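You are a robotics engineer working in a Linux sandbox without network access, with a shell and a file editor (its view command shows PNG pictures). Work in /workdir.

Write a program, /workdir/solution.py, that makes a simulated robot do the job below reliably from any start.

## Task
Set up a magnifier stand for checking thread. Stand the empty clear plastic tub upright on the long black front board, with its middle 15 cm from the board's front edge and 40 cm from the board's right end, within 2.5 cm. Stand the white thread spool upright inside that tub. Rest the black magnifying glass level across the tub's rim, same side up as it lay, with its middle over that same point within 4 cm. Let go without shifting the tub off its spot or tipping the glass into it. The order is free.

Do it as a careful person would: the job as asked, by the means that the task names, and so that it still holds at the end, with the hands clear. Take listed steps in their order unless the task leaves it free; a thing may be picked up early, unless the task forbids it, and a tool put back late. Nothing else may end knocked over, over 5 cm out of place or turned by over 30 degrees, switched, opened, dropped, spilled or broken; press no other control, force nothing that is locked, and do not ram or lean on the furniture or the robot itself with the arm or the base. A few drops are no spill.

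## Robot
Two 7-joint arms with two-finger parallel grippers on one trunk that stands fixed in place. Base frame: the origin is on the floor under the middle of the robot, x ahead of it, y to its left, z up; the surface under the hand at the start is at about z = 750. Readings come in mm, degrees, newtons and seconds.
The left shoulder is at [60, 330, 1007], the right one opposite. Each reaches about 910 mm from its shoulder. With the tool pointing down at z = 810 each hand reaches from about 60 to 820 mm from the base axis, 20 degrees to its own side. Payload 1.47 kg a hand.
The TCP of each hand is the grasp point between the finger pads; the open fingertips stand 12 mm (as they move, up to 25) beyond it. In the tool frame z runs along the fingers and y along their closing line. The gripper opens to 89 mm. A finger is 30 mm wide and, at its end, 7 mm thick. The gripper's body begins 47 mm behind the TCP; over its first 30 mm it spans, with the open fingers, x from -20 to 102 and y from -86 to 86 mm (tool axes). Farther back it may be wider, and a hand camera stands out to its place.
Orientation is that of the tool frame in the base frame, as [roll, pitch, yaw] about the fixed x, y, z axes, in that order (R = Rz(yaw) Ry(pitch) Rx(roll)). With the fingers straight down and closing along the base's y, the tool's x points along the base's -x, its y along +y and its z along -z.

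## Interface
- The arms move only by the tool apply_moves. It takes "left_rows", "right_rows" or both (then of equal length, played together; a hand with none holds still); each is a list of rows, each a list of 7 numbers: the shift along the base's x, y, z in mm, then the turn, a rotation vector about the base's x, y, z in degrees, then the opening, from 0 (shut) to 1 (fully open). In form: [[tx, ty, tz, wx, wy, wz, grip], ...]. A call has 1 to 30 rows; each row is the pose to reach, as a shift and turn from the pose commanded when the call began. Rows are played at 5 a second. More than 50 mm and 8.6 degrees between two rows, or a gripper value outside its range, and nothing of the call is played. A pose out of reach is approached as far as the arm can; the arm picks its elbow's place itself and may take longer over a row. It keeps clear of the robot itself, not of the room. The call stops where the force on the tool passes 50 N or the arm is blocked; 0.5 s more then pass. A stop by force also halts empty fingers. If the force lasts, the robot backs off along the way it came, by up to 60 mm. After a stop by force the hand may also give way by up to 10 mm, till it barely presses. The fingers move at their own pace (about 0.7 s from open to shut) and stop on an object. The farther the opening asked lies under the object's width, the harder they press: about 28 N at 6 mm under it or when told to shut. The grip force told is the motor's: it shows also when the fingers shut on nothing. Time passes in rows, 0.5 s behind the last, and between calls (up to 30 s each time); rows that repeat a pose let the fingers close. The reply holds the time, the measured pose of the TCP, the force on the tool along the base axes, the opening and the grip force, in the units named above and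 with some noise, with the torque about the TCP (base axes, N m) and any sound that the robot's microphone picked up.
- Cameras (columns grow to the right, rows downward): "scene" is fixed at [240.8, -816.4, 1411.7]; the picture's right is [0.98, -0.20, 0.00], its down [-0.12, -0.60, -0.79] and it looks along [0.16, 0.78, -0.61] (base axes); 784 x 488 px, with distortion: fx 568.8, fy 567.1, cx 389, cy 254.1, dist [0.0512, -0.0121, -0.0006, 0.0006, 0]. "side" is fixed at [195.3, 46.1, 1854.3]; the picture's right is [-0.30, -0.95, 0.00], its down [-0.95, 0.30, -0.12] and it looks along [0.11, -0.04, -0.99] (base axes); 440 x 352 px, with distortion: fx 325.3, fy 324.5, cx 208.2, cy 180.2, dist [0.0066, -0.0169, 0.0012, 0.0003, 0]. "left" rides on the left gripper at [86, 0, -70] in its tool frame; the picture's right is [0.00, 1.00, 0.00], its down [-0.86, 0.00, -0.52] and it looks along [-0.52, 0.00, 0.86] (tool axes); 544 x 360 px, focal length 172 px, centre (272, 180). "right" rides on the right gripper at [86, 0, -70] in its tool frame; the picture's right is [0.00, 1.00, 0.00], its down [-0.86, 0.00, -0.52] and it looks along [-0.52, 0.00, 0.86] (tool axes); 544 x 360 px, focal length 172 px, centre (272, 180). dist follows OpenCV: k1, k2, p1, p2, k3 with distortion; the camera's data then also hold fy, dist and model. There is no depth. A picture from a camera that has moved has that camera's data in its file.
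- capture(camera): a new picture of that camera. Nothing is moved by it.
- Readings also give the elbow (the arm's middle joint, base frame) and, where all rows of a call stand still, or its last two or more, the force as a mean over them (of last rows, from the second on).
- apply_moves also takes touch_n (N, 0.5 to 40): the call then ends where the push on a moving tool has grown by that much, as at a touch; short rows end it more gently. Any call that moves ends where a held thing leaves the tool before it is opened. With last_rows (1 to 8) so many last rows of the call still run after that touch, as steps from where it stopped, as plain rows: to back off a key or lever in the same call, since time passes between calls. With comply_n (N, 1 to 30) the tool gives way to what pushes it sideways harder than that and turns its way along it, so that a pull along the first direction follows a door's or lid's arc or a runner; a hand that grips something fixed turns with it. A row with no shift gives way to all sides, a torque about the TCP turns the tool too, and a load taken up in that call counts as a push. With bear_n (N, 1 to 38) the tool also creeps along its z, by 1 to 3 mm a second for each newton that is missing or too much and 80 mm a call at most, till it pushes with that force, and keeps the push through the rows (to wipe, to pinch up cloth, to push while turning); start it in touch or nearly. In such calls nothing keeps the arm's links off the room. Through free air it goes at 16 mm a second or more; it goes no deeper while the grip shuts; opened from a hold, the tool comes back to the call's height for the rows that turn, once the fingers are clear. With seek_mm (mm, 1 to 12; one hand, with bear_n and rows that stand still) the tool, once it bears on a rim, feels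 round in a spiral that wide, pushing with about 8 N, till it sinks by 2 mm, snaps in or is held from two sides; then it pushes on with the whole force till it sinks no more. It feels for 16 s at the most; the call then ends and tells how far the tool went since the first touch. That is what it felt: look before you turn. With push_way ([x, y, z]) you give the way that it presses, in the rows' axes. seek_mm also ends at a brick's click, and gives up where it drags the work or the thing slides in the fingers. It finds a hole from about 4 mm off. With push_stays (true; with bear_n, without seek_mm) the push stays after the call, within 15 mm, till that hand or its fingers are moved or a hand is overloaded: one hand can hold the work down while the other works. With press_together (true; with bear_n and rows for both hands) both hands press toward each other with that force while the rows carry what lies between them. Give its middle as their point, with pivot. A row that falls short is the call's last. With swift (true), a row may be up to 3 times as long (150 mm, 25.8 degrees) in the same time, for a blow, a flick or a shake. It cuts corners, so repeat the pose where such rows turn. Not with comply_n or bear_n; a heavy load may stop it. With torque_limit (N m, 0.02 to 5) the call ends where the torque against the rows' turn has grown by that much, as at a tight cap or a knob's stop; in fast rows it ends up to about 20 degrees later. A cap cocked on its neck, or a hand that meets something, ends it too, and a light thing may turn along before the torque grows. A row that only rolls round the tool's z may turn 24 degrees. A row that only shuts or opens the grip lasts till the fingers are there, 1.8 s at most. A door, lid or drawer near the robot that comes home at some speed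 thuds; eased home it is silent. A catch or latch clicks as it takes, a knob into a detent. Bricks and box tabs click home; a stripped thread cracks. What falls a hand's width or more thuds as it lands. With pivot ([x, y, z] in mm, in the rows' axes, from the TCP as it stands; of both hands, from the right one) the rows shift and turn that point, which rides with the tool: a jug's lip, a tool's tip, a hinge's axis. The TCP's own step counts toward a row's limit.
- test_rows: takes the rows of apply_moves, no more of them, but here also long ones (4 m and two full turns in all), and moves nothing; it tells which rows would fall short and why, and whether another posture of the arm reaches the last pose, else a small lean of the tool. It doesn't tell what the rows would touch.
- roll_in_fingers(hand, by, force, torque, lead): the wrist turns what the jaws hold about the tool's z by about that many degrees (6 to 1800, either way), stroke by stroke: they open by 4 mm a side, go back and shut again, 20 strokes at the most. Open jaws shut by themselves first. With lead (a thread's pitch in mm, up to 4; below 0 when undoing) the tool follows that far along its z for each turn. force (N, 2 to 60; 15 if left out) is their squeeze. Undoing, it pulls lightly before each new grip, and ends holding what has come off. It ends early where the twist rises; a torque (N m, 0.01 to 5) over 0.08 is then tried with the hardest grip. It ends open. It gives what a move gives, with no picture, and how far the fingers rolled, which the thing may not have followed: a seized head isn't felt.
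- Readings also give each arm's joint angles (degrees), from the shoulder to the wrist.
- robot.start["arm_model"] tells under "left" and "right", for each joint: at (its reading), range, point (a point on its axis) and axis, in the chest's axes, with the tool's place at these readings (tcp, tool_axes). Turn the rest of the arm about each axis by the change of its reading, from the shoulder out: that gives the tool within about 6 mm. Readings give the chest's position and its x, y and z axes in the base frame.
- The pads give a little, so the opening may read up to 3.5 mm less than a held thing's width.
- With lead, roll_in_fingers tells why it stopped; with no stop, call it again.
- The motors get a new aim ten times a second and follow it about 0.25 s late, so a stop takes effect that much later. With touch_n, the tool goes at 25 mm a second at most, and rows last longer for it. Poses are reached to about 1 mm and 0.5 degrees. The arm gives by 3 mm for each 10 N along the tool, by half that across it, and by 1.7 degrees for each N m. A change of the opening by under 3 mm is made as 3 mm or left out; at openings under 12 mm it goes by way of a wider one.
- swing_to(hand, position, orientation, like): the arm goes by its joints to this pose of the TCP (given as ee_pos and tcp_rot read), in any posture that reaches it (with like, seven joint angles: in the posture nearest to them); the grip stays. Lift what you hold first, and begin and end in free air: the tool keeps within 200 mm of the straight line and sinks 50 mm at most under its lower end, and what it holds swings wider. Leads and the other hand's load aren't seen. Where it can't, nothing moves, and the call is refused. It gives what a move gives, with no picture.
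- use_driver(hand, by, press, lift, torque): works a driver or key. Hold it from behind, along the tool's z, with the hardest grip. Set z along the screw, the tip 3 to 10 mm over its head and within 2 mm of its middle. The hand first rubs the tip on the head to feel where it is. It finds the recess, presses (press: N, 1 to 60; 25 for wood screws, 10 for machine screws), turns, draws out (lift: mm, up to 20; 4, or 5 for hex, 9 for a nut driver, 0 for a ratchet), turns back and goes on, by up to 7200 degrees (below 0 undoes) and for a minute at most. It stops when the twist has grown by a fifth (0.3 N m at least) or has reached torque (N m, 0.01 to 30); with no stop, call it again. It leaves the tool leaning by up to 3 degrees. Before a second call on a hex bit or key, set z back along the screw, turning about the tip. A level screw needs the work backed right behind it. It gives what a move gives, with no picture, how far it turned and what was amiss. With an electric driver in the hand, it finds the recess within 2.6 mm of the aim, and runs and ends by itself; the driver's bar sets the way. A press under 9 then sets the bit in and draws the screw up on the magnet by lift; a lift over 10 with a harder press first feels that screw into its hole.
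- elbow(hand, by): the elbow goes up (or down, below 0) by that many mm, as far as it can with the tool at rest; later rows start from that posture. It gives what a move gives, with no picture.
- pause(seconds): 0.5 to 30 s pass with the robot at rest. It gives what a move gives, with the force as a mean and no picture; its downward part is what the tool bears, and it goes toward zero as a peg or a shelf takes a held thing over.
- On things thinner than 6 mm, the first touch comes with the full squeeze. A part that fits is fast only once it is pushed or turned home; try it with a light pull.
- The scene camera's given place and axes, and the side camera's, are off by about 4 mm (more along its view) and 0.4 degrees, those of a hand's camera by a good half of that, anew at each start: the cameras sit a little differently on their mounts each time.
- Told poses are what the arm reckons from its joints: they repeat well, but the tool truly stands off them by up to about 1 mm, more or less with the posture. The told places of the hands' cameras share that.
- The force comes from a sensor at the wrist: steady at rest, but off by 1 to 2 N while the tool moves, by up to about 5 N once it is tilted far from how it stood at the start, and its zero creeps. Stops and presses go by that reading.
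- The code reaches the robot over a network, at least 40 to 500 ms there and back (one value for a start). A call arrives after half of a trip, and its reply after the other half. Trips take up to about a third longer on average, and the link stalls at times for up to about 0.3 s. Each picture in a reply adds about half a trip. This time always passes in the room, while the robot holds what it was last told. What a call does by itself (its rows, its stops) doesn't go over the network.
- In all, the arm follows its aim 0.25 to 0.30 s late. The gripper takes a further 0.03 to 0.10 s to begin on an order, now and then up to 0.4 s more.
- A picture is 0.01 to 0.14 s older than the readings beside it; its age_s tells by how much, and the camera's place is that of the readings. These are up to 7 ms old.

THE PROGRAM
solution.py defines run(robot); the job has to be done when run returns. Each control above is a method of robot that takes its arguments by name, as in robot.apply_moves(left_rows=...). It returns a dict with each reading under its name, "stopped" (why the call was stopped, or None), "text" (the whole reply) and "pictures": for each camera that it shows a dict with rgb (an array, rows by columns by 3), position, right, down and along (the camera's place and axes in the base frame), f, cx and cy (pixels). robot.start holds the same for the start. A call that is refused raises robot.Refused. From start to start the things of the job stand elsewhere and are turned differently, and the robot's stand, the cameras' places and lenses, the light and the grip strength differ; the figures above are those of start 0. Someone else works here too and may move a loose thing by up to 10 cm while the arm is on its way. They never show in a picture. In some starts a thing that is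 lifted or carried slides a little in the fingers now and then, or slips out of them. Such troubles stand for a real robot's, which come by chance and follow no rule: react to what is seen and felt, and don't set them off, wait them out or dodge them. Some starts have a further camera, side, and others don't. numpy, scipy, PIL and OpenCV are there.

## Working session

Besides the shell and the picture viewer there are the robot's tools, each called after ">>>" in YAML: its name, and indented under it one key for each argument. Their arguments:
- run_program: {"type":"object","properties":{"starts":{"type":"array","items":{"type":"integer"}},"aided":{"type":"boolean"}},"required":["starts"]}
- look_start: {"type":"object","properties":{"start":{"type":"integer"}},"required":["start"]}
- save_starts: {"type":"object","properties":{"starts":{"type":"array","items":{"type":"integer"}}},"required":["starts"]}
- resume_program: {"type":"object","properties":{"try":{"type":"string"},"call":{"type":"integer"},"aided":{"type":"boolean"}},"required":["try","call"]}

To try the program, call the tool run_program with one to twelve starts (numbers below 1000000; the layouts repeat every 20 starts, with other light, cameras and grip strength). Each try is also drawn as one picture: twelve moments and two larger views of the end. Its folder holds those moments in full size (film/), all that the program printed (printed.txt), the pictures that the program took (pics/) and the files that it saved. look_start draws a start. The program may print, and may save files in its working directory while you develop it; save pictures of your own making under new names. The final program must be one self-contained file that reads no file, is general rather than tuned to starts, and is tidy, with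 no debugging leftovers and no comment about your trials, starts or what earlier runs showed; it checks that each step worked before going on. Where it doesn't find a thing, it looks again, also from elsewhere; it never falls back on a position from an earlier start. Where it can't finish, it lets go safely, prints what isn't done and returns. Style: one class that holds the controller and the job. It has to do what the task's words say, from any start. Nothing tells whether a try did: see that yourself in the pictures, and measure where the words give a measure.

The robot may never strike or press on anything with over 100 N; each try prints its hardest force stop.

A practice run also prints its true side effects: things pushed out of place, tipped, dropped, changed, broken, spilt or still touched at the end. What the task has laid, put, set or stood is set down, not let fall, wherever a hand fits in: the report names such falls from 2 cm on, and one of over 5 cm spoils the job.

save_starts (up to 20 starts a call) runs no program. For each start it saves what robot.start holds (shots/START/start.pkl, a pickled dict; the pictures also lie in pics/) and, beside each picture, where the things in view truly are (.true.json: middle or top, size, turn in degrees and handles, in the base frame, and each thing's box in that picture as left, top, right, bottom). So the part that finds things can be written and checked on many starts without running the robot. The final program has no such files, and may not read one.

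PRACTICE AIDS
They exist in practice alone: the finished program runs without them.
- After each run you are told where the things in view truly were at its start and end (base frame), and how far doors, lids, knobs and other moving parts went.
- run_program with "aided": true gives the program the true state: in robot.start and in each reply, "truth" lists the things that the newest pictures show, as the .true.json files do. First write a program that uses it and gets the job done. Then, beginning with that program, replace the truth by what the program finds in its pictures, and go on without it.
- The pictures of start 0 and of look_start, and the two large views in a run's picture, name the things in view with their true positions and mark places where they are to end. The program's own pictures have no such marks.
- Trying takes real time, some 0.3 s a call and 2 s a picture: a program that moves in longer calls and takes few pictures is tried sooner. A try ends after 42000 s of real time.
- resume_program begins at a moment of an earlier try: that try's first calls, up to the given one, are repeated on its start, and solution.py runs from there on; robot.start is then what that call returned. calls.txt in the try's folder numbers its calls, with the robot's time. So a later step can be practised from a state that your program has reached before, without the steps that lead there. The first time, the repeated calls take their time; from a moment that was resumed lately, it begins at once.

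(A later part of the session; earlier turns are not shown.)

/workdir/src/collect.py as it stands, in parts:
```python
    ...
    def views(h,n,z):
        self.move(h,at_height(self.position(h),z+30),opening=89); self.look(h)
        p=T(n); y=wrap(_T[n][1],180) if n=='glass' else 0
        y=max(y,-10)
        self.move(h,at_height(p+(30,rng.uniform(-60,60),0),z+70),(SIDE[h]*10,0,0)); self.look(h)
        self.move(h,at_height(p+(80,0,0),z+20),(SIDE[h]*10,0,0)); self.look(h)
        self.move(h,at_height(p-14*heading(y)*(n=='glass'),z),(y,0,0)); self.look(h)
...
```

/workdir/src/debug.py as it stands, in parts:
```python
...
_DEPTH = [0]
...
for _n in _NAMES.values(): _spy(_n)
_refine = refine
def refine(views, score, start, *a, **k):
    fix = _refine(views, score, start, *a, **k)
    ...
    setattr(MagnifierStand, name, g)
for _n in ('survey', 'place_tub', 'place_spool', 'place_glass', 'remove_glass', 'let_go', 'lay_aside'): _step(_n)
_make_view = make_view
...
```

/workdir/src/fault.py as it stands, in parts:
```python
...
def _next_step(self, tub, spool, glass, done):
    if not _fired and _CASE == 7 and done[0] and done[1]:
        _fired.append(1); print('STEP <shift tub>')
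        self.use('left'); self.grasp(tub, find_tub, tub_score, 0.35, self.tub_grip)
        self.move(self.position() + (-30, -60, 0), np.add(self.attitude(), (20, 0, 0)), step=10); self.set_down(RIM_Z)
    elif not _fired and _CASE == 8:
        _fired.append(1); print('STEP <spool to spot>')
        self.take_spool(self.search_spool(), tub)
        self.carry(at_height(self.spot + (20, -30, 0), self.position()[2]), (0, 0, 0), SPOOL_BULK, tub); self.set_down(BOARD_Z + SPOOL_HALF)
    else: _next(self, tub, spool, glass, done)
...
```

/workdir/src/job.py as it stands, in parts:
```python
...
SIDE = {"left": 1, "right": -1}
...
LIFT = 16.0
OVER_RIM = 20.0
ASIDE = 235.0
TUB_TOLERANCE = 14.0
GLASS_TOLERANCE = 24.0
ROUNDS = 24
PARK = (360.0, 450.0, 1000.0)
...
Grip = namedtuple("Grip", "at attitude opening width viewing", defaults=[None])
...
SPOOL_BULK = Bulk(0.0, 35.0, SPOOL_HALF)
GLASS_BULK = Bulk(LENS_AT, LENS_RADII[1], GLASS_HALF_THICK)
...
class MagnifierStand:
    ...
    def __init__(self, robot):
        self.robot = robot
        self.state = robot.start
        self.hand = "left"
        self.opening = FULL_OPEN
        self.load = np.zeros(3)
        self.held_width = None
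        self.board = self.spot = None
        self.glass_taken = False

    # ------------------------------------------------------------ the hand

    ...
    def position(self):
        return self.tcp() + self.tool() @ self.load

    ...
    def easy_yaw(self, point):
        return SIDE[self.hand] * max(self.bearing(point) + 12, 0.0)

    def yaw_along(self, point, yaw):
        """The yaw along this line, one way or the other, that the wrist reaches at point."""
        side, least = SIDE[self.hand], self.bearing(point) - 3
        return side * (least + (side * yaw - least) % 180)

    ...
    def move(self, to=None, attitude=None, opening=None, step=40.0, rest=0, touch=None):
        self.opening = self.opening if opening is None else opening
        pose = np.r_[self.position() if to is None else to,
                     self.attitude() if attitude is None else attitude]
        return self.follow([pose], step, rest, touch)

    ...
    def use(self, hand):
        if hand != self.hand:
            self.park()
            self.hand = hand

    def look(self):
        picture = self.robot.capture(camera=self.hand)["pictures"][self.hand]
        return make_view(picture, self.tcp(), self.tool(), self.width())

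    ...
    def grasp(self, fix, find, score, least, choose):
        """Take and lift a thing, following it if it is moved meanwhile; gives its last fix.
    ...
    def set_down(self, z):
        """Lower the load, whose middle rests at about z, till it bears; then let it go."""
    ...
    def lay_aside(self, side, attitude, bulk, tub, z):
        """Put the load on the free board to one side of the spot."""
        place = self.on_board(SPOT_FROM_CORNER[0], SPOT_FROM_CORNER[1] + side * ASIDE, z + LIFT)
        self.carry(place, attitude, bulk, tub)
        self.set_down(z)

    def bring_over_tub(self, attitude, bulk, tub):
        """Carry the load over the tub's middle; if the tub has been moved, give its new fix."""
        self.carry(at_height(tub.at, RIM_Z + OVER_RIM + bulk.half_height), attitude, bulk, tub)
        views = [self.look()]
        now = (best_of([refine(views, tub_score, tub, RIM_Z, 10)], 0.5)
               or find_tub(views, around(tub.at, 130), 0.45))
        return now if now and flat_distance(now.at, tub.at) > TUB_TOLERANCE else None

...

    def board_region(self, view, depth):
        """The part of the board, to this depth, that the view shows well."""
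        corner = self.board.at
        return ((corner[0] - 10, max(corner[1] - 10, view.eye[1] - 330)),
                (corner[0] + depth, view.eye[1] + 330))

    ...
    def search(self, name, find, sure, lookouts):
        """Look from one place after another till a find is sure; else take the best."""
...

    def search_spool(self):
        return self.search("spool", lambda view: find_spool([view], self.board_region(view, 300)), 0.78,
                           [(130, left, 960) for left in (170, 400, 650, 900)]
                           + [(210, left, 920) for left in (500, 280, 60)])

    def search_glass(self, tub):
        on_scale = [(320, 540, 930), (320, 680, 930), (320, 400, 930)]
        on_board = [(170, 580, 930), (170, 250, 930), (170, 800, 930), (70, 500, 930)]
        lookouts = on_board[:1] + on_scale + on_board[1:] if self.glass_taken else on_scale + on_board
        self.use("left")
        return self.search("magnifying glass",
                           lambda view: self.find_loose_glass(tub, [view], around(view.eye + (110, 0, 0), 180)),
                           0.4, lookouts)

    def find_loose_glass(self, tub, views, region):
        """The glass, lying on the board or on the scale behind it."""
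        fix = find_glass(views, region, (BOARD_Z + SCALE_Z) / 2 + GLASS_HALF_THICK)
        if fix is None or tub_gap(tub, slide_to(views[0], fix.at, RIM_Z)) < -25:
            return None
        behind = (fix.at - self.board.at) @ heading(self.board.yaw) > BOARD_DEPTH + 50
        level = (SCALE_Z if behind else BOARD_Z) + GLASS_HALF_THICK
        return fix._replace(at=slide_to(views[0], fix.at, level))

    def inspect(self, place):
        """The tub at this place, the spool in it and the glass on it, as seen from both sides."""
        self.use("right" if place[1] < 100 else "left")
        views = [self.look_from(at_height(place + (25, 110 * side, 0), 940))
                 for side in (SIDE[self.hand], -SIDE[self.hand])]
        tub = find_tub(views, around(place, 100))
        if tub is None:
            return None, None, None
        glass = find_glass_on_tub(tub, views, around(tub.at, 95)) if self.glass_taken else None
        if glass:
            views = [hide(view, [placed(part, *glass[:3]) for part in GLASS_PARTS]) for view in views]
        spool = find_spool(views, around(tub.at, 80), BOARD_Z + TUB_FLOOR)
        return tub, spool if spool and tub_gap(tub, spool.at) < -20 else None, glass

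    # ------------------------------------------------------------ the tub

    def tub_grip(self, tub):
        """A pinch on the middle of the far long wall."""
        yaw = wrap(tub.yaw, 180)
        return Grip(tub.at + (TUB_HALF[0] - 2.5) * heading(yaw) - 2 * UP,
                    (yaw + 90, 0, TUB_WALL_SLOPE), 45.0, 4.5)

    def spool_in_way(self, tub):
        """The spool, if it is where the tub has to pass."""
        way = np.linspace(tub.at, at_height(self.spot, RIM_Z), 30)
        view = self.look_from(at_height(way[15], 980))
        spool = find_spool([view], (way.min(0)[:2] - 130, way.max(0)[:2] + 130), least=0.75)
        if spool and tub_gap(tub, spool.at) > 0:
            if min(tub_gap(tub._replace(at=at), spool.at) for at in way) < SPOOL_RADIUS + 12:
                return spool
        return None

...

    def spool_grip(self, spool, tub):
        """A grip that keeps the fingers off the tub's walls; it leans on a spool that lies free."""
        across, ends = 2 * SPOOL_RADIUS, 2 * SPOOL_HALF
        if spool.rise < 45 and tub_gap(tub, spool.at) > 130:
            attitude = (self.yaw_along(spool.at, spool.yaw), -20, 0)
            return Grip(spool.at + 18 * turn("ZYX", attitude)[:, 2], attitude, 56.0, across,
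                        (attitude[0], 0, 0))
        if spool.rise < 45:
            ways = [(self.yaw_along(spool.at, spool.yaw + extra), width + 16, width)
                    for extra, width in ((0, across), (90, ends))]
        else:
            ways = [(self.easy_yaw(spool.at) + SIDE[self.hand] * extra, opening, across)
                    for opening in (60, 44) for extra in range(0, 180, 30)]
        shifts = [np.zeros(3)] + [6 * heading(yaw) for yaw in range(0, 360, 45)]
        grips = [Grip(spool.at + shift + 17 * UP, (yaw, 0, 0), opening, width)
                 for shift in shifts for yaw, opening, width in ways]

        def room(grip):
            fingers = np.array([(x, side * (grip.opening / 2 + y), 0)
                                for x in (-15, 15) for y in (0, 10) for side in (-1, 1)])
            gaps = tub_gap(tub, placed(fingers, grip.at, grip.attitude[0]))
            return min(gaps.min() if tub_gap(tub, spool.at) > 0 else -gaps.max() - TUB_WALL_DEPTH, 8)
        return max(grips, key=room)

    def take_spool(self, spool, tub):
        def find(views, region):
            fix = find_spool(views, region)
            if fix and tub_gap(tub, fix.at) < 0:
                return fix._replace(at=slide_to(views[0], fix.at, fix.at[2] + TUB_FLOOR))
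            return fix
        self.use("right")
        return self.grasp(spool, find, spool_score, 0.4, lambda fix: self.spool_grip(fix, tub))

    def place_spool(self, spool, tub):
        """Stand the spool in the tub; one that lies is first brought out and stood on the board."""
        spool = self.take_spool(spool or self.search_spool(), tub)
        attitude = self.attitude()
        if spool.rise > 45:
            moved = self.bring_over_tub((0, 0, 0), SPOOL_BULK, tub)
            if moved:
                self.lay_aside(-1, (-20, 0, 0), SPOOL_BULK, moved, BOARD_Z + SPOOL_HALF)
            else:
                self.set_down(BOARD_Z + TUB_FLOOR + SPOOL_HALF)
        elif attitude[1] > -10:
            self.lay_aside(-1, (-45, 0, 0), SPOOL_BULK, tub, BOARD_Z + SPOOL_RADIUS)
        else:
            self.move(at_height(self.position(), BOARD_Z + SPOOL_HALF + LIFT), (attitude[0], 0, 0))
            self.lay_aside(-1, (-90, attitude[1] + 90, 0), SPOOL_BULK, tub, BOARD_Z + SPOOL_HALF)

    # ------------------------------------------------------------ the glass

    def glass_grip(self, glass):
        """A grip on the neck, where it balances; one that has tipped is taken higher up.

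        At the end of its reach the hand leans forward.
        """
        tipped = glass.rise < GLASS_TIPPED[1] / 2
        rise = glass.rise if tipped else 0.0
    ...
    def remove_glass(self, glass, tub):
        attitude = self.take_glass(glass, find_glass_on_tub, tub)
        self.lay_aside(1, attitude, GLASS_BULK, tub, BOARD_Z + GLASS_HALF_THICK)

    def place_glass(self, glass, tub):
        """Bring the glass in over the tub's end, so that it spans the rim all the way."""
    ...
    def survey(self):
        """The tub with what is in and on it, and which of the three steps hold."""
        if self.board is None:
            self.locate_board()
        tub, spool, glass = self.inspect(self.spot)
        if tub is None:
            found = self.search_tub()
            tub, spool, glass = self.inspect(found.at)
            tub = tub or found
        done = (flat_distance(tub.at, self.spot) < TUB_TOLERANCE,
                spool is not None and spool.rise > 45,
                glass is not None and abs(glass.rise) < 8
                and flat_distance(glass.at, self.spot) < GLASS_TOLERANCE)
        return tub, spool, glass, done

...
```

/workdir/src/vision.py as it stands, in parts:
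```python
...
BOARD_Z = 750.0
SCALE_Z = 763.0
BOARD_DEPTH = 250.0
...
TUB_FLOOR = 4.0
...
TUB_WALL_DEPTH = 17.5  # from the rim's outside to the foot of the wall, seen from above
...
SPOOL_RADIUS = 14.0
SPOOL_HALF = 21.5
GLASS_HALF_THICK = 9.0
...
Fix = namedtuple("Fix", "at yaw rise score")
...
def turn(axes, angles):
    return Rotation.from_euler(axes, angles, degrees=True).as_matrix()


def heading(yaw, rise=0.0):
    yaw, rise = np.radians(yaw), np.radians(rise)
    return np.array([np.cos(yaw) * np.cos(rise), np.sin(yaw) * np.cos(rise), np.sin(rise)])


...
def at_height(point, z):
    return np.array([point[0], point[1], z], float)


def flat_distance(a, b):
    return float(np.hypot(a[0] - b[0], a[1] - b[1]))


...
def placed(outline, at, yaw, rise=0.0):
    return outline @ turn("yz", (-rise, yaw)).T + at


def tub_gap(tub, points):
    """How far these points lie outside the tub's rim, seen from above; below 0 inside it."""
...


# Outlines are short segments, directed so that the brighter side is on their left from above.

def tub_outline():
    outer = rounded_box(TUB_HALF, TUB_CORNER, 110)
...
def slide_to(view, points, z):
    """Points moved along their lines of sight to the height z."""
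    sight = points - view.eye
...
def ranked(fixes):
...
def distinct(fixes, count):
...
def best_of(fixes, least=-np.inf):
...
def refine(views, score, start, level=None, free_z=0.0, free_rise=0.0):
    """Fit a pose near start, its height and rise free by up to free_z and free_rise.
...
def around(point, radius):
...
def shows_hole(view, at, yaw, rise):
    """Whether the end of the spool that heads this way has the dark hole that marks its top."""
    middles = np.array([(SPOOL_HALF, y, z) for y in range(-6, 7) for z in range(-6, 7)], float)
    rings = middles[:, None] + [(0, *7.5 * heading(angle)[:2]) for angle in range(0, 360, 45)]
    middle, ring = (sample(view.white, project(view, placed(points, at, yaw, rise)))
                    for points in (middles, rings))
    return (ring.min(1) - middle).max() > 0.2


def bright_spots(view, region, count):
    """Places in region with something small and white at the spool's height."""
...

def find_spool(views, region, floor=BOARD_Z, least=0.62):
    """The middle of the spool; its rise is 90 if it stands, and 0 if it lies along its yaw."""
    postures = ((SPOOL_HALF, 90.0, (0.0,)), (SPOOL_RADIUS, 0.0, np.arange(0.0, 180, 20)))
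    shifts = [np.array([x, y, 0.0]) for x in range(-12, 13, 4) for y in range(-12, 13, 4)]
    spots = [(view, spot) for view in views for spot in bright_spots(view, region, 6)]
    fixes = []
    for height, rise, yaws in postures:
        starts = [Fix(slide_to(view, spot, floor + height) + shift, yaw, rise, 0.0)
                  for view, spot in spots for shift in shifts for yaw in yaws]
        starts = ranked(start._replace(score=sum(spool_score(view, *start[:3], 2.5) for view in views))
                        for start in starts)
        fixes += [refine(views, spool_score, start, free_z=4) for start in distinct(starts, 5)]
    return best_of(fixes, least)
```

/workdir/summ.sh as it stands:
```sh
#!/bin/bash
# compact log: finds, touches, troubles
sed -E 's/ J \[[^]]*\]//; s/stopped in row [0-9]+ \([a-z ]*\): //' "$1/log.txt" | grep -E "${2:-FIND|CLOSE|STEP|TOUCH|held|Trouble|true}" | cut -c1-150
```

```bash
cd /workdir; export OMP_NUM_THREADS=1; python3 - <<'E'
s=open('src/vision.py').read()
def sub(a,b,new):
    global s
    i=s.index(a); j=s.index(b,i) if b else len(s); s=s[:i]+new+s[j:]
def rep(a,b):
    global s
    assert s.count(a)==1,(a,s.count(a)); s=s.replace(a,b)
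rep('.max() > 0.2\n','.max() > 0.1\n')
rep('''

# Outlines are short''','''

def in_tub(tub, point):
    return tub_gap(tub, point) < -15


# Outlines are short''')
sub('def find_spool(',None,'''def find_spool(views, region, floor=BOARD_Z, least=0.62, shown=0.9):
    """The middle of the spool, of whose outline the share shown has to be in sight.

    Its rise is 90 if it stands upright, -90 if it stands on its head, and 0 if it lies along its yaw.
    """
    score = partial(spool_score, shown=shown)
    postures = ((SPOOL_HALF, 90.0, (0.0,)), (SPOOL_RADIUS, 0.0, np.arange(0.0, 180, 20)))
    shifts = [np.array([x, y, 0.0]) for x in range(-12, 13, 4) for y in range(-12, 13, 4)]
    spots = [(view, spot) for view in views for spot in bright_spots(view, region, 6)]
    fixes = []
    for height, rise, yaws in postures:
        starts = [Fix(slide_to(view, spot, floor + height) + shift, yaw, rise, 0.0)
                  for view, spot in spots for shift in shifts for yaw in yaws]
        starts = ranked(start._replace(score=sum(score(view, *start[:3], 2.5) for view in views))
                        for start in starts)
        fixes += [refine(views, score, start, free_z=4) for start in distinct(starts, 5)]
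    fix = best_of(fixes, least)
    if fix and fix.rise and not any(shows_hole(view, *fix[:3]) for view in views):
        return fix._replace(rise=-90.0)
    return fix
''')
open('src/vision.py','w').write(s)

s=open('src/job.py').read()
rep('''        self.glass_taken = False

''','''        self.spool_set_down = self.glass_taken = self.glass_removed = False

''')
rep('''    def board_region(''','''    def depth(self, point):
        """How far this point lies behind the board's front edge."""
        return (point - self.board.at) @ heading(self.board.yaw)

    def board_region(''')
sub('    def search_spool(self)','    def search_glass','''    def search_spool(self, tub):
        return self.search("spool", lambda view: self.find_loose_spool(tub, [view], self.board_region(view, 300)),
                           0.78, [(130, left, 960) for left in (170, 400, 650, 900)]
                           + [(230, left, 920) for left in (500, 280, 60)])

''')
rep('''    def find_loose_glass(''','''    def find_loose_spool(self, tub, views, region):
        """The spool, on the board or in the tub."""
        fix = find_spool(views, region)
        if fix is None or self.depth(fix.at) > BOARD_DEPTH + 65:
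            return None
        return fix._replace(at=slide_to(views[0], fix.at, fix.at[2] + TUB_FLOOR * in_tub(tub, fix.at)))

    def find_loose_glass(''')
rep('''        behind = (fix.at - self.board.at) @ heading(self.board.yaw) > BOARD_DEPTH + 50
        level = (SCALE_Z if behind else BOARD_Z) + GLASS_HALF_THICK
''','''        level = (SCALE_Z if self.depth(fix.at) > BOARD_DEPTH + 50 else BOARD_Z) + GLASS_HALF_THICK
''')
sub('        spool = find_spool(views, around(tub.at, 80)','    # ------------------------------------------------------------ the tub','''        spools = (find_spool(some, around(tub.at, 80), BOARD_Z + TUB_FLOOR, shown=0.5 if glass else 0.9)
                  for some in (views, views[:1], views[1:]))
        return tub, next((spool for spool in spools if spool and in_tub(tub, spool.at)), None), glass

''')
rep('if spool and tub_gap(tub, spool.at) > 0:','if spool and not in_tub(tub, spool.at):')
sub('    def spool_grip(','    # ------------------------------------------------------------ the glass','''    def spool_grip(self, spool, tub):
        """A grip on a flange, with the fingers off the tub's walls.

        It leans on a spool that has to be turned, where there is room for that.
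        """
        across, ends, lying = 2 * SPOOL_RADIUS, 2 * SPOOL_HALF, spool.rise == 0
        yaw = self.yaw_along(spool.at, spool.yaw) if lying else self.easy_yaw(spool.at)
        if spool.rise < 90 and tub_gap(tub, spool.at) > 130 and self.depth(spool.at) < BOARD_DEPTH - 20:
            at = spool.at - TO_FLANGE * lying * heading(yaw) + 18 * turn("ZYX", (yaw, -LEAN, 0))[:, 2]
            return Grip(at, (yaw, -LEAN, 0), 56.0, across, (yaw, 0, 0))
        if lying:
            ways = [(yaw, across + 16, across, ahead) for ahead in (-TO_FLANGE, TO_FLANGE)]
            ways += [(self.yaw_along(spool.at, yaw + 90), ends + 16, ends, ahead)
                     for ahead in (0, -9, 9, -18, 18)]
        else:
            ways = [(yaw + SIDE[self.hand] * extra, opening, across, ahead) for ahead in (0, -5, 5, -10, 10)
                    for opening in (60, 44) for extra in range(0, 180, 30)]
        grips = [Grip(placed(np.array([ahead, left, 17.0]), spool.at, yaw), (yaw, 0, 0), opening, width)
                 for left in (0, -5, 5) for yaw, opening, width, ahead in ways]

        def room(grip):
            fingers = np.array([(x, side * (grip.opening / 2 + y), 0)
                                for x in (-15, 0, 15) for y in (0, 10) for side in (-1, 1)])
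            gaps = tub_gap(tub, placed(fingers, grip.at, grip.attitude[0]))
            return min(-gaps.max() - TUB_WALL_DEPTH if in_tub(tub, spool.at) else gaps.min(), 8)
        return max(grips, key=room)

    def take_spool(self, spool, tub):
        self.use("right")
        self.spool_set_down = False
        return self.grasp(spool, partial(self.find_loose_spool, tub), spool_score, 0.4,
                          partial(self.spool_grip, tub=tub))

    def turn_spool(self, spool, tub):
        """Put the held spool on the free board, one step nearer to standing upright.

        From a leaning grip, a quarter turn stands it on the end that faces away from the camera.
        """
        yaw, pitch, _ = self.attitude()
        standing = spool.rise != 0
        right_way = standing or shows_hole(self.look(), self.position(), yaw + 180, 0)
        self.move(at_height(self.position(), BOARD_Z + TUB_FLOOR + SPOOL_HALF + LIFT), (yaw, 0, 0))
        if right_way and pitch < -LEAN / 2:
            attitude, standing = (-90, pitch + 90, 0), not standing
        else:
            attitude = (-45 if right_way else -200, pitch, 0)
        self.lay_aside(-1, attitude, SPOOL_BULK, tub, BOARD_Z + (SPOOL_HALF if standing else SPOOL_RADIUS))

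    def place_spool(self, spool, tub):
        """Stand the spool in the tub; one that has fallen over is first stood up on the board."""
        spool = self.take_spool(spool or self.search_spool(tub), tub)
        if spool.rise < 90:
            self.turn_spool(spool, tub)
            return
        if in_tub(tub, spool.at):
            self.move(at_height(tub.at, self.position()[2]), step=10)
        else:
            moved = self.bring_over_tub((0, 0, 0), SPOOL_BULK, tub)
            if moved:
                self.lay_aside(-1, (-20, 0, 0), SPOOL_BULK, moved, BOARD_Z + SPOOL_HALF)
                return
        self.set_down(BOARD_Z + TUB_FLOOR + SPOOL_HALF)
        self.spool_set_down = True

''')
rep('''        self.lay_aside(1, attitude, GLASS_BULK, tub, BOARD_Z + GLASS_HALF_THICK)

    def place_glass''','''        self.glass_removed = True
        self.lay_aside(1, attitude, GLASS_BULK, tub, BOARD_Z + GLASS_HALF_THICK)

    def place_glass''')
sub('        """The tub with what is in and on it','        if self.board is None','''        """The tub with what is in and on it, and which of the three steps hold.

        The glass goes on only over an upright spool. If it then hides the spool, it is taken off
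        once more for a look.
        """
''')
sub('        done = (flat_distance(tub.at','        return tub, spool, glass, done','''        if glass:
            upright = self.glass_removed or (spool is not None and spool.rise != 0)
        else:
            upright = spool is not None and spool.rise == 90
        done = (flat_distance(tub.at, self.spot) < TUB_TOLERANCE,
                upright and self.spool_set_down,
                glass is not None and abs(glass.rise) < 8
                and flat_distance(glass.at, self.spot) < GLASS_TOLERANCE)
''')
rep('ASIDE = 235.0\n','ASIDE = 235.0\nLEAN = 20.0\nTO_FLANGE = 9.0  # a finger at the middle of a lying spool would jam between its flanges\n')
open('src/job.py','w').write(s)
s=open('src/fault.py').read()
rep('self.search_spool()','self.search_spool(tub)')
open('src/fault.py','w').write(s)
s=open('src/debug.py').read()
rep("'remove_glass', ","'remove_glass', 'turn_spool', ")
s=s.replace("_refine = refine\n","""_shows = shows_hole
def shows_hole(*a):
    r = _shows(*a)
    if not _DEPTH[0]: print('STEP (hole)' if r else 'STEP (plain)')
    return r
_refine = refine
""")
open('src/debug.py','w').write(s)
E
cat src/vision.py src/job.py src/debug.py src/fault.py > solution.py; python3 -c "import solution"; rm -rf __pycache__; awk 'length>110' src/vision.py src/job.py
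```

```text
        return self.search("spool", lambda view: self.find_loose_spool(tub, [view], self.board_region(view, 300)),
                           lambda view: self.find_loose_glass(tub, [view], around(view.eye + (110, 0, 0), 180)),
```

>>> run_program:
  starts: [14,3015,2018,1019]
  aided: true

```text
start 14: the program ran to its end; ended at 210 s after 100 calls; force stops 0; side effects: none; picture: runs/012_start14/film.png
truly, at the start (base frame, mm): weighing tub middle [369.0, 306.0, 783.0], turned 0.0 degrees; dark front board top [325.0, 405.0, 750.0], turned -90.0 degrees; thread spool middle [310.0, -370.0, 771.0], turned 131.0 degrees; empty tub top [369.0, 306.0, 754.0], turned 0.0 degrees; magnifying glass middle [620.0, 100.0, 772.0], turned 0.0 degrees; size label middle [538.0, -195.0, 749.0], turned 20.0 degrees; size label middle [577.0, -195.0, 749.0], turned -21.0 degrees; size label middle [532.0, -165.0, 749.0], turned 0.0 degrees; size label middle [572.0, -165.0, 749.0], turned -34.0 degrees; size label middle [613.0, -195.0, 749.0], turned -8.0 degrees; size label middle [531.0, -135.0, 749.0], turned -16.0 degrees; size label middle [621.0, -165.0, 749.0], turned -10.0 degrees; size label middle [576.0, -136.0, 749.0], turned 1.0 degrees; sorting tray middle [575.0, -120.0, 753.0], turned -90.0 degrees; size label middle [613.0, -136.0, 749.0], turned 3.0 degrees; size label middle [536.0, -104.0, 749.0], turned 21.0 degrees
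truly, at the end (base frame, mm): weighing tub middle [348.0, -41.0, 783.0], turned 0.0 degrees; dark front board top [325.0, 405.0, 750.0], turned -90.0 degrees; thread spool middle [348.0, -42.0, 775.0], turned 153.0 degrees; empty tub top [348.0, -41.0, 754.0], turned 0.0 degrees; magnifying glass middle [347.0, -42.0, 825.0], turned 0.0 degrees; pen middle [587.0, 480.0, 753.0], turned 14.0 degrees; marker middle [606.0, 445.0, 759.0], turned -70.0 degrees; notebook middle [585.0, 373.0, 754.0], turned -158.0 degrees; ledger middle [627.0, 384.0, 747.0], turned -90.0 degrees; marker cap middle [660.0, 464.0, 759.0], turned -70.0 degrees; S and M label tub middle [662.0, 565.0, 790.0], turned -93.0 degrees; plastic mailer middle [648.0, 337.0, 753.0], its own corners [[601.0, 436.0, 761.0], [584.0, 248.0, 750.0], [694.0, 238.0, 750.0], [710.0, 427.0, 750.0]], 100% lying open; size label middle [538.0, -195.0, 749.0], turned 20.0 degrees; size label middle [532.0, -165.0, 749.0], turned 0.0 degrees; size label middle [577.0, -195.0, 749.0], turned -21.0 degrees; size label middle [572.0, -165.0, 749.0], turned -34.0 degrees
truly, parts that move: kitchen scale tare button slides from 0 (shut) to 2 (open) mm: -0 at the start, -0 to -0 on the way, -0 at the end
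place_tub place_spool place_glass [The magnifier stand is set up.]

start 3015: the program ran to its end; ended at 306 s after 145 calls; force stops 0; side effects: none; picture: runs/012_start3015/film.png
truly, at the start (base frame, mm): weighing tub middle [438.0, 220.0, 783.0], turned 0.0 degrees; dark front board top [375.0, 355.0, 750.0], turned -90.0 degrees; thread spool middle [416.0, -364.0, 771.0], turned 59.0 degrees; empty tub top [438.0, 220.0, 754.0], turned 0.0 degrees; magnifying glass middle [670.0, 50.0, 772.0], turned 0.0 degrees; kitchen scale tare button middle [569.0, -5.0, 764.0], slid to -0.0 (shut 0.0, open 2.0); size label middle [582.0, -215.0, 749.0], turned 0.0 degrees; size label middle [588.0, -245.0, 749.0], turned 20.0 degrees; size label middle [581.0, -185.0, 749.0], turned -16.0 degrees; size label middle [586.0, -154.0, 749.0], turned 21.0 degrees; kitchen scale middle [655.0, 50.0, 754.0], turned -90.0 degrees; size label middle [581.0, -125.0, 749.0], turned 26.0 degrees; notebook middle [635.0, 323.0, 754.0], turned -158.0 degrees; size label middle [622.0, -215.0, 749.0], turned -34.0 degrees; size label middle [627.0, -245.0, 749.0], turned -21.0 degrees; size label middle [626.0, -186.0, 749.0], turned 1.0 degrees
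truly, at the end (base frame, mm): weighing tub middle [403.0, -91.0, 783.0], turned 0.0 degrees; dark front board top [375.0, 355.0, 750.0], turned -90.0 degrees; thread spool middle [402.0, -91.0, 775.0], turned 165.0 degrees; empty tub top [403.0, -91.0, 754.0], turned 0.0 degrees; magnifying glass middle [405.0, -91.0, 825.0], turned 1.0 degrees; pen middle [637.0, 430.0, 753.0], turned 14.0 degrees; marker middle [656.0, 395.0, 759.0], turned -70.0 degrees; notebook middle [635.0, 323.0, 754.0], turned -158.0 degrees; size label middle [588.0, -245.0, 749.0], turned 20.0 degrees; size label middle [582.0, -215.0, 749.0], turned 0.0 degrees; S and M label tub middle [712.0, 515.0, 790.0], turned -93.0 degrees; size label middle [627.0, -245.0, 749.0], turned -21.0 degrees; ledger middle [677.0, 334.0, 747.0], turned -90.0 degrees; size label middle [581.0, -185.0, 749.0], turned -16.0 degrees; marker cap middle [710.0, 414.0, 759.0], turned -70.0 degrees; size label middle [622.0, -215.0, 749.0], turned -34.0 degrees
truly, parts that move: kitchen scale tare button slides from 0 (shut) to 2 (open) mm: -0 at the start, -0 to -0 on the way, -0 at the end
place_tub place_spool <drop3> [Trouble: the load slipped out of the fingers.] let_go place_spool turn_spool (plain) lay_aside place_spool turn_spool (hole) lay_aside place_spool place_glass [The magnifier stand is set up.]

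start 2018: the program ran to its end; ended at 361 s after 165 calls; force stops 0; side effects: thread spool was dropped, not set down; thread spool was let fall 6 cm into its place; picture: runs/012_start2018/film.png
truly, at the start (base frame, mm): weighing tub middle [493.0, 161.0, 783.0], turned 0.0 degrees; dark front board top [425.0, 355.0, 750.0], turned -90.0 degrees; thread spool middle [460.0, -324.0, 771.0], turned 161.0 degrees; empty tub top [493.0, 161.0, 754.0], turned 0.0 degrees; magnifying glass middle [720.0, 50.0, 772.0], turned 0.0 degrees; size label middle [638.0, -245.0, 749.0], turned 20.0 degrees; size label middle [632.0, -215.0, 749.0], turned 0.0 degrees; size label middle [677.0, -244.0, 749.0], turned -21.0 degrees; size label middle [631.0, -185.0, 749.0], turned -16.0 degrees; kitchen scale tare button middle [619.0, -5.0, 764.0], slid to -0.0 (shut 0.0, open 2.0); size label middle [672.0, -215.0, 749.0], turned -34.0 degrees; size label middle [713.0, -245.0, 749.0], turned -8.0 degrees; size label middle [636.0, -154.0, 749.0], turned 21.0 degrees; size label middle [676.0, -186.0, 749.0], turned 1.0 degrees; sorting tray middle [675.0, -170.0, 753.0], turned -90.0 degrees; size label middle [721.0, -215.0, 749.0], turned -10.0 degrees
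truly, at the end (base frame, mm): weighing tub middle [461.0, -89.0, 783.0], turned -3.0 degrees; dark front board top [425.0, 355.0, 750.0], turned -90.0 degrees; thread spool middle [460.0, -89.0, 775.0], turned -106.0 degrees; empty tub top [461.0, -89.0, 754.0], turned -3.0 degrees; magnifying glass middle [464.0, -90.0, 825.0], turned -2.0 degrees; pen middle [687.0, 430.0, 753.0], turned 14.0 degrees; marker middle [706.0, 395.0, 759.0], turned -70.0 degrees; size label middle [638.0, -245.0, 749.0], turned 20.0 degrees; notebook middle [685.0, 323.0, 754.0], turned -158.0 degrees; size label middle [632.0, -215.0, 749.0], turned 0.0 degrees
truly, parts that move: kitchen scale tare button slides from 0 (shut) to 2 (open) mm: -0 at the start, -0 to -0 on the way, -0 at the end
place_tub place_tub place_spool <drop2> [Trouble: the load slipped out of the fingers.] let_go place_spool turn_spool (plain) lay_aside place_spool turn_spool (hole) lay_aside place_spool place_glass [The magnifier stand is set up.]

start 1019: the program ran to its end; ended at 200 s after 97 calls; force stops 0; side effects: none; picture: runs/012_start1019/film.png
truly, at the start (base frame, mm): weighing tub middle [395.0, 343.0, 783.0], turned 0.0 degrees; dark front board top [375.0, 355.0, 750.0], turned -90.0 degrees; thread spool middle [386.0, -435.0, 771.0], turned -178.0 degrees; empty tub top [395.0, 343.0, 754.0], turned 0.0 degrees; magnifying glass middle [670.0, 50.0, 772.0], turned 0.0 degrees; size label middle [588.0, -245.0, 749.0], turned 20.0 degrees; size label middle [582.0, -215.0, 749.0], turned 0.0 degrees; size label middle [581.0, -185.0, 749.0], turned -16.0 degrees; kitchen scale tare button middle [569.0, -5.0, 764.0], slid to -0.0 (shut 0.0, open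 2.0); size label middle [627.0, -245.0, 749.0], turned -21.0 degrees; size label middle [586.0, -154.0, 749.0], turned 21.0 degrees; size label middle [622.0, -215.0, 749.0], turned -34.0 degrees; size label middle [581.0, -125.0, 749.0], turned 26.0 degrees; size label middle [626.0, -186.0, 749.0], turned 1.0 degrees; sorting tray middle [625.0, -170.0, 753.0], turned -90.0 degrees; size label middle [625.0, -154.0, 749.0], turned -2.0 degrees
truly, at the end (base frame, mm): weighing tub middle [403.0, -94.0, 783.0], turned -2.0 degrees; dark front board top [375.0, 355.0, 750.0], turned -90.0 degrees; thread spool middle [403.0, -86.0, 775.0], turned -156.0 degrees; empty tub top [403.0, -94.0, 754.0], turned -2.0 degrees; magnifying glass middle [402.0, -90.0, 825.0], turned -1.0 degrees; pen middle [637.0, 430.0, 753.0], turned 14.0 degrees; marker middle [656.0, 395.0, 759.0], turned -70.0 degrees; notebook middle [635.0, 323.0, 754.0], turned -158.0 degrees; size label middle [588.0, -245.0, 749.0], turned 20.0 degrees; size label middle [582.0, -215.0, 749.0], turned 0.0 degrees; S and M label tub middle [712.0, 515.0, 790.0], turned -93.0 degrees; size label middle [627.0, -245.0, 749.0], turned -21.0 degrees; ledger middle [677.0, 334.0, 747.0], turned -90.0 degrees; size label middle [581.0, -185.0, 749.0], turned -16.0 degrees; marker cap middle [710.0, 414.0, 759.0], turned -70.0 degrees; size label middle [622.0, -215.0, 749.0], turned -34.0 degrees
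truly, parts that move: kitchen scale tare button slides from 0 (shut) to 2 (open) mm: -0 at the start, -0 to -0 on the way, -0 at the end
place_tub place_spool <drop1> [Trouble: the load slipped out of the fingers.] let_go place_spool place_glass [The magnifier stand is set up.]
```

```bash
cd /workdir; for d in runs/012_start1019 runs/012_start2018; do ./summ.sh $d 'STEP (place|turn|<|\()|true (spool|tub)|Trouble|FIND spool|TOUCH|held|heard' | sed -E 's/ F \[[^]]*\]//; s/^ +//' | awk '/drop/{c=1} /place_glass/{c=0} c' | head -48; echo; done; ./summ.sh runs/012_start2018 'STEP place|true tub|FIND tub|CLOSE.*tub|TOUCH' | head -24
```

```text
STEP <drop1>
true spool [424.0, -170.0, 841.0] -153.0 0
true tub [403.0, -94.0, 783.0] -2.0 0
true spool [421.0, -128.0, 775.0] -158.0 0
Trouble: the load slipped out of the fingers.
FIND spool(2) [ 420.2 -124.7  775.5] yaw 0.4 rise 90 score 0.80 err [-0.8  3.3  0.5]
STEP place_spool
FIND spool(1) [ 421.9 -125.4  771.5] yaw -4.5 rise 90 score 0.85 err [ 0.9  2.6 -3.5]
true spool [421.0, -120.0, 775.0] -156.0 0
true spool [420.0, -120.0, 791.0] -156.0 0
true spool [403.0, -86.0, 791.0] -156.0 0
65 R 129.8 [396.6, -85.6, 792.4] [-179.6, 0.0, 179.8] w 27.2 TOUCH 
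true spool [403.0, -85.0, 775.0] -156.0 0
true spool [403.0, -86.0, 775.0] -156.0 0
FIND spool(2) [402.8 -81.4 775.5] yaw 3.5 rise 90 score 0.83 err [-0.2  4.6  0.5]

STEP <drop2>
true spool [460.0, -69.0, 846.0] 168.0 50
true tub [461.0, -89.0, 783.0] -3.0 0
true spool [484.0, -67.0, 768.0] 87.0 90
Trouble: the load slipped out of the fingers.
FIND spool(2) [485.3 -67.8 768. ] yaw 177.1 rise 0 score 0.79 err [ 1.3 -0.8  0. ]
STEP place_spool
FIND spool(1) [487.1 -67.6 764. ] yaw -2.4 rise 0 score 0.82 err [ 3.1 -0.6 -4. ]
true spool [484.0, -68.0, 768.0] 88.0 90
true spool [485.0, -68.0, 783.0] 88.0 90
STEP turn_spool
STEP (plain)
true spool [485.0, -68.0, 792.0] 88.0 90
true spool [467.0, -199.0, 858.0] -13.0 90
true spool [451.0, -322.0, 779.0] -109.0 90
93 R 202.2 [460.1, -325.8, 781.6] [-179.8, -0.1, -19.9] w 28.1 TOUCH 
true spool [451.0, -323.0, 764.0] -109.0 90
true spool [451.0, -325.0, 764.0] -109.0 90
FIND spool(2) none
FIND spool(1) none
FIND spool(1) none
STEP place_spool
FIND spool(1) [ 451.4 -325.4  764. ] yaw 160.6 rise 0 score 0.87 err [ 0.4 -0.4  0. ]
FIND spool(1) [ 451.2 -325.5  764. ] yaw -19.3 rise 0 score 0.87 err [ 0.2 -0.5  0. ]
true spool [451.0, -325.0, 764.0] -107.0 90
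true spool [451.0, -325.0, 780.0] -107.0 90
STEP turn_spool
STEP (hole)
true spool [451.0, -325.0, 791.0] -75.0 70
true spool [452.0, -322.0, 788.0] -117.0 1
113 R 246.7 [451.1, -339.2, 787.0] [-179.4, -70.1, 89.7] w 27.5 TOUCH 
true spool [451.0, -322.0, 772.0] -117.0 1
true spool [452.0, -322.0, 771.0] -117.0 0
FIND spool(2) none
FIND spool(1) none
FIND spool(1) none
STEP place_spool
FIND spool(1) [ 452.2 -323.3  771.5] yaw -1.4 rise 90 score 0.87 err [ 0.2 -1.3  0.5]
FIND spool(1) [ 452.3 -323.4  771.5] yaw 8.9 rise 90 score 0.87 err [ 0.3 -1.4  0.5]
true spool [452.0, -323.0, 772.0] -117.0 0
true spool [452.0, -323.0, 788.0] -117.0 0
true spool [459.0, -88.0, 857.0] -106.0 1
true spool [460.0, -89.0, 805.0] -106.0 0
133 R 290.2 [460.4, -89.3, 793.3] [179.9, 0.2, 179.6] w 27.2 TOUCH 
true spool [460.0, -89.0, 775.0] -106.0 0
FIND spool(2) [460.5 -89.6 775.5] yaw 0.6 rise 90 score 0.82 err [ 0.5 -0.6  0.5]

        true tub [493.0, 161.0, 783.0] 0.0 0
    FIND tub(2) none
    FIND tub(1) [491.2 161.8 816. ] yaw -0.6 rise 0 score 0.79 err [-1.8  0.8  0. ]
    FIND tub(2) [494.1 160.  816. ] yaw -0.0 rise 0 score 0.69 err [ 1.1 -1.   0. ]
STEP place_tub
    FIND tub(1) [497.  161.3 816. ] yaw 0.2 rise 0 score 0.81 err [4.  0.3 0. ]
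    CLOSE d=2 tub(1) [497.9 162.6 816. ] yaw 0.8 rise 0 score 0.53 err [4.9 1.6 0. ]
        true tub [496.0, 161.0, 784.0] 0.0 1
        true tub [497.0, 161.0, 800.0] 0.0 1
        true tub [448.0, -70.0, 784.0] 0.0 0
31 L 67.9 [506.6, -88.6, 829.2] [169.6, 0.1, -90.3] F [0.9, -0.3, -0.2] w 4.8 TOUCH 
        true tub [448.0, -70.0, 784.0] 0.0 1
        true tub [448.0, -70.0, 786.0] 0.0 1
33 L 70.3 [506.5, -88.6, 828.9] [169.6, 0.1, -90.2] F [1.0, -0.3, 0.3] w 4.8 TOUCH 
        true tub [448.0, -70.0, 784.0] 0.0 1
        true tub [448.0, -70.0, 783.0] 0.0 0
    FIND tub(2) [448.5 -69.9 816. ] yaw -0.5 rise 0 score 0.67 err [0.5 0.1 0. ]
STEP place_tub
    FIND tub(1) [452.  -69.1 816. ] yaw -0.1 rise 0 score 0.79 err [4.  0.9 0. ]
    CLOSE d=4 tub(1) [451.2 -65.6 816. ] yaw -0.6 rise 0 score 0.42 err [3.2 4.4 0. ]
        true tub [452.0, -70.0, 783.0] 0.0 1
        true tub [452.0, -70.0, 800.0] 0.0 1
        true tub [450.0, -89.0, 799.0] 0.0 1
54 L 118.4 [506.5, -87.9, 812.9] [169.3, -0.1, -90.0] F [0.4, 0.0, 0.6] w 4.4 TOUCH 
```

```bash
cd /workdir; sed -i 's/else gaps.min(), 8)/else gaps.min(), 4)/' src/job.py; cat src/vision.py src/job.py src/debug.py > solution.py; sed -n 54,58p runs/011_start2014/calls.txt | cut -c1-160
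```

```text
54 117.7 s apply_moves
55 119.4 s apply_moves
56 120.8 s apply_moves
57 122.7 s apply_moves
58 124.0 s apply_moves
```

>>> resume_program:
  try: "runs/011_start2014"
  call: 57
  aided: true

```text
start 2014: the program ran to its end; ended at 367 s after 107 calls; force stops 0; side effects: none; picture: runs/013_start2014/film.png
truly, at the start (base frame, mm): weighing tub middle [369.0, 306.0, 783.0], turned 0.0 degrees; dark front board top [325.0, 405.0, 750.0], turned -90.0 degrees; thread spool middle [310.0, -370.0, 771.0], turned 131.0 degrees; empty tub top [369.0, 306.0, 754.0], turned 0.0 degrees; magnifying glass middle [620.0, 100.0, 772.0], turned 0.0 degrees; kitchen scale tare button middle [519.0, 45.0, 764.0], slid to -0.0 (shut 0.0, open 2.0); kitchen scale middle [605.0, 100.0, 754.0], turned -90.0 degrees; size label middle [532.0, -165.0, 749.0], turned 0.0 degrees; size label middle [538.0, -195.0, 749.0], turned 20.0 degrees; size label middle [531.0, -135.0, 749.0], turned -16.0 degrees; size label middle [536.0, -104.0, 749.0], turned 21.0 degrees; size label middle [572.0, -165.0, 749.0], turned -34.0 degrees; size label middle [531.0, -75.0, 749.0], turned 26.0 degrees; size label middle [577.0, -195.0, 749.0], turned -21.0 degrees; size label middle [576.0, -136.0, 749.0], turned 1.0 degrees; sorting tray middle [575.0, -120.0, 753.0], turned -90.0 degrees
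truly, at the end (base frame, mm): weighing tub middle [350.0, -37.0, 783.0], turned 0.0 degrees; dark front board top [325.0, 405.0, 750.0], turned -90.0 degrees; thread spool middle [350.0, -35.0, 775.0], turned 9.0 degrees; empty tub top [350.0, -37.0, 754.0], turned 0.0 degrees; magnifying glass middle [348.0, -36.0, 825.0], turned -2.0 degrees; pen middle [587.0, 480.0, 753.0], turned 14.0 degrees; marker middle [606.0, 445.0, 759.0], turned -70.0 degrees; notebook middle [585.0, 373.0, 754.0], turned -158.0 degrees; ledger middle [627.0, 384.0, 747.0], turned -90.0 degrees; marker cap middle [660.0, 464.0, 759.0], turned -70.0 degrees; S and M label tub middle [662.0, 565.0, 790.0], turned -93.0 degrees; plastic mailer middle [648.0, 337.0, 753.0], its own corners [[601.0, 436.0, 761.0], [584.0, 248.0, 750.0], [694.0, 238.0, 750.0], [710.0, 427.0, 750.0]], 100% lying open; size label middle [538.0, -195.0, 749.0], turned 20.0 degrees; size label middle [532.0, -165.0, 749.0], turned 0.0 degrees; size label middle [577.0, -195.0, 749.0], turned -21.0 degrees; size label middle [572.0, -165.0, 749.0], turned -34.0 degrees
truly, parts that move: kitchen scale tare button slides from 0 (shut) to 2 (open) mm: -0 at the start, -0 to -0 on the way, -0 at the end
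place_spool turn_spool (plain) lay_aside place_spool turn_spool (hole) lay_aside place_spool place_glass [The magnifier stand is set up.]
```

```bash
cd /workdir; cat src/vision.py src/job.py src/debug.py src/fault.py > solution.py; python3 -c "import solution"; rm -rf __pycache__; cat > fin.py <<'E'
"""End state of tries, from the debug log."""
import sys,re,glob,numpy as np
for d in sorted(sum((glob.glob(p) for p in sys.argv[1:]),[])):
    T={}
    for l in open(d+'/log.txt'):
        m=re.match(r'\s+true (\w+) \[(.*)\] (\S+) (\S+)',l)
        if m: T[m[1]]=(np.array(eval(m[2])),m[3],m[4])
    spot=T['board'][0][:2]+(150,400)
    print(d,*['%s off %.0f z %.0f tilt %s;'%(n,np.linalg.norm(T[n][0][:2]-spot),T[n][0][2],T[n][2]) for n in ('tub','spool','glass')])
E
```

```text
(no output)
```

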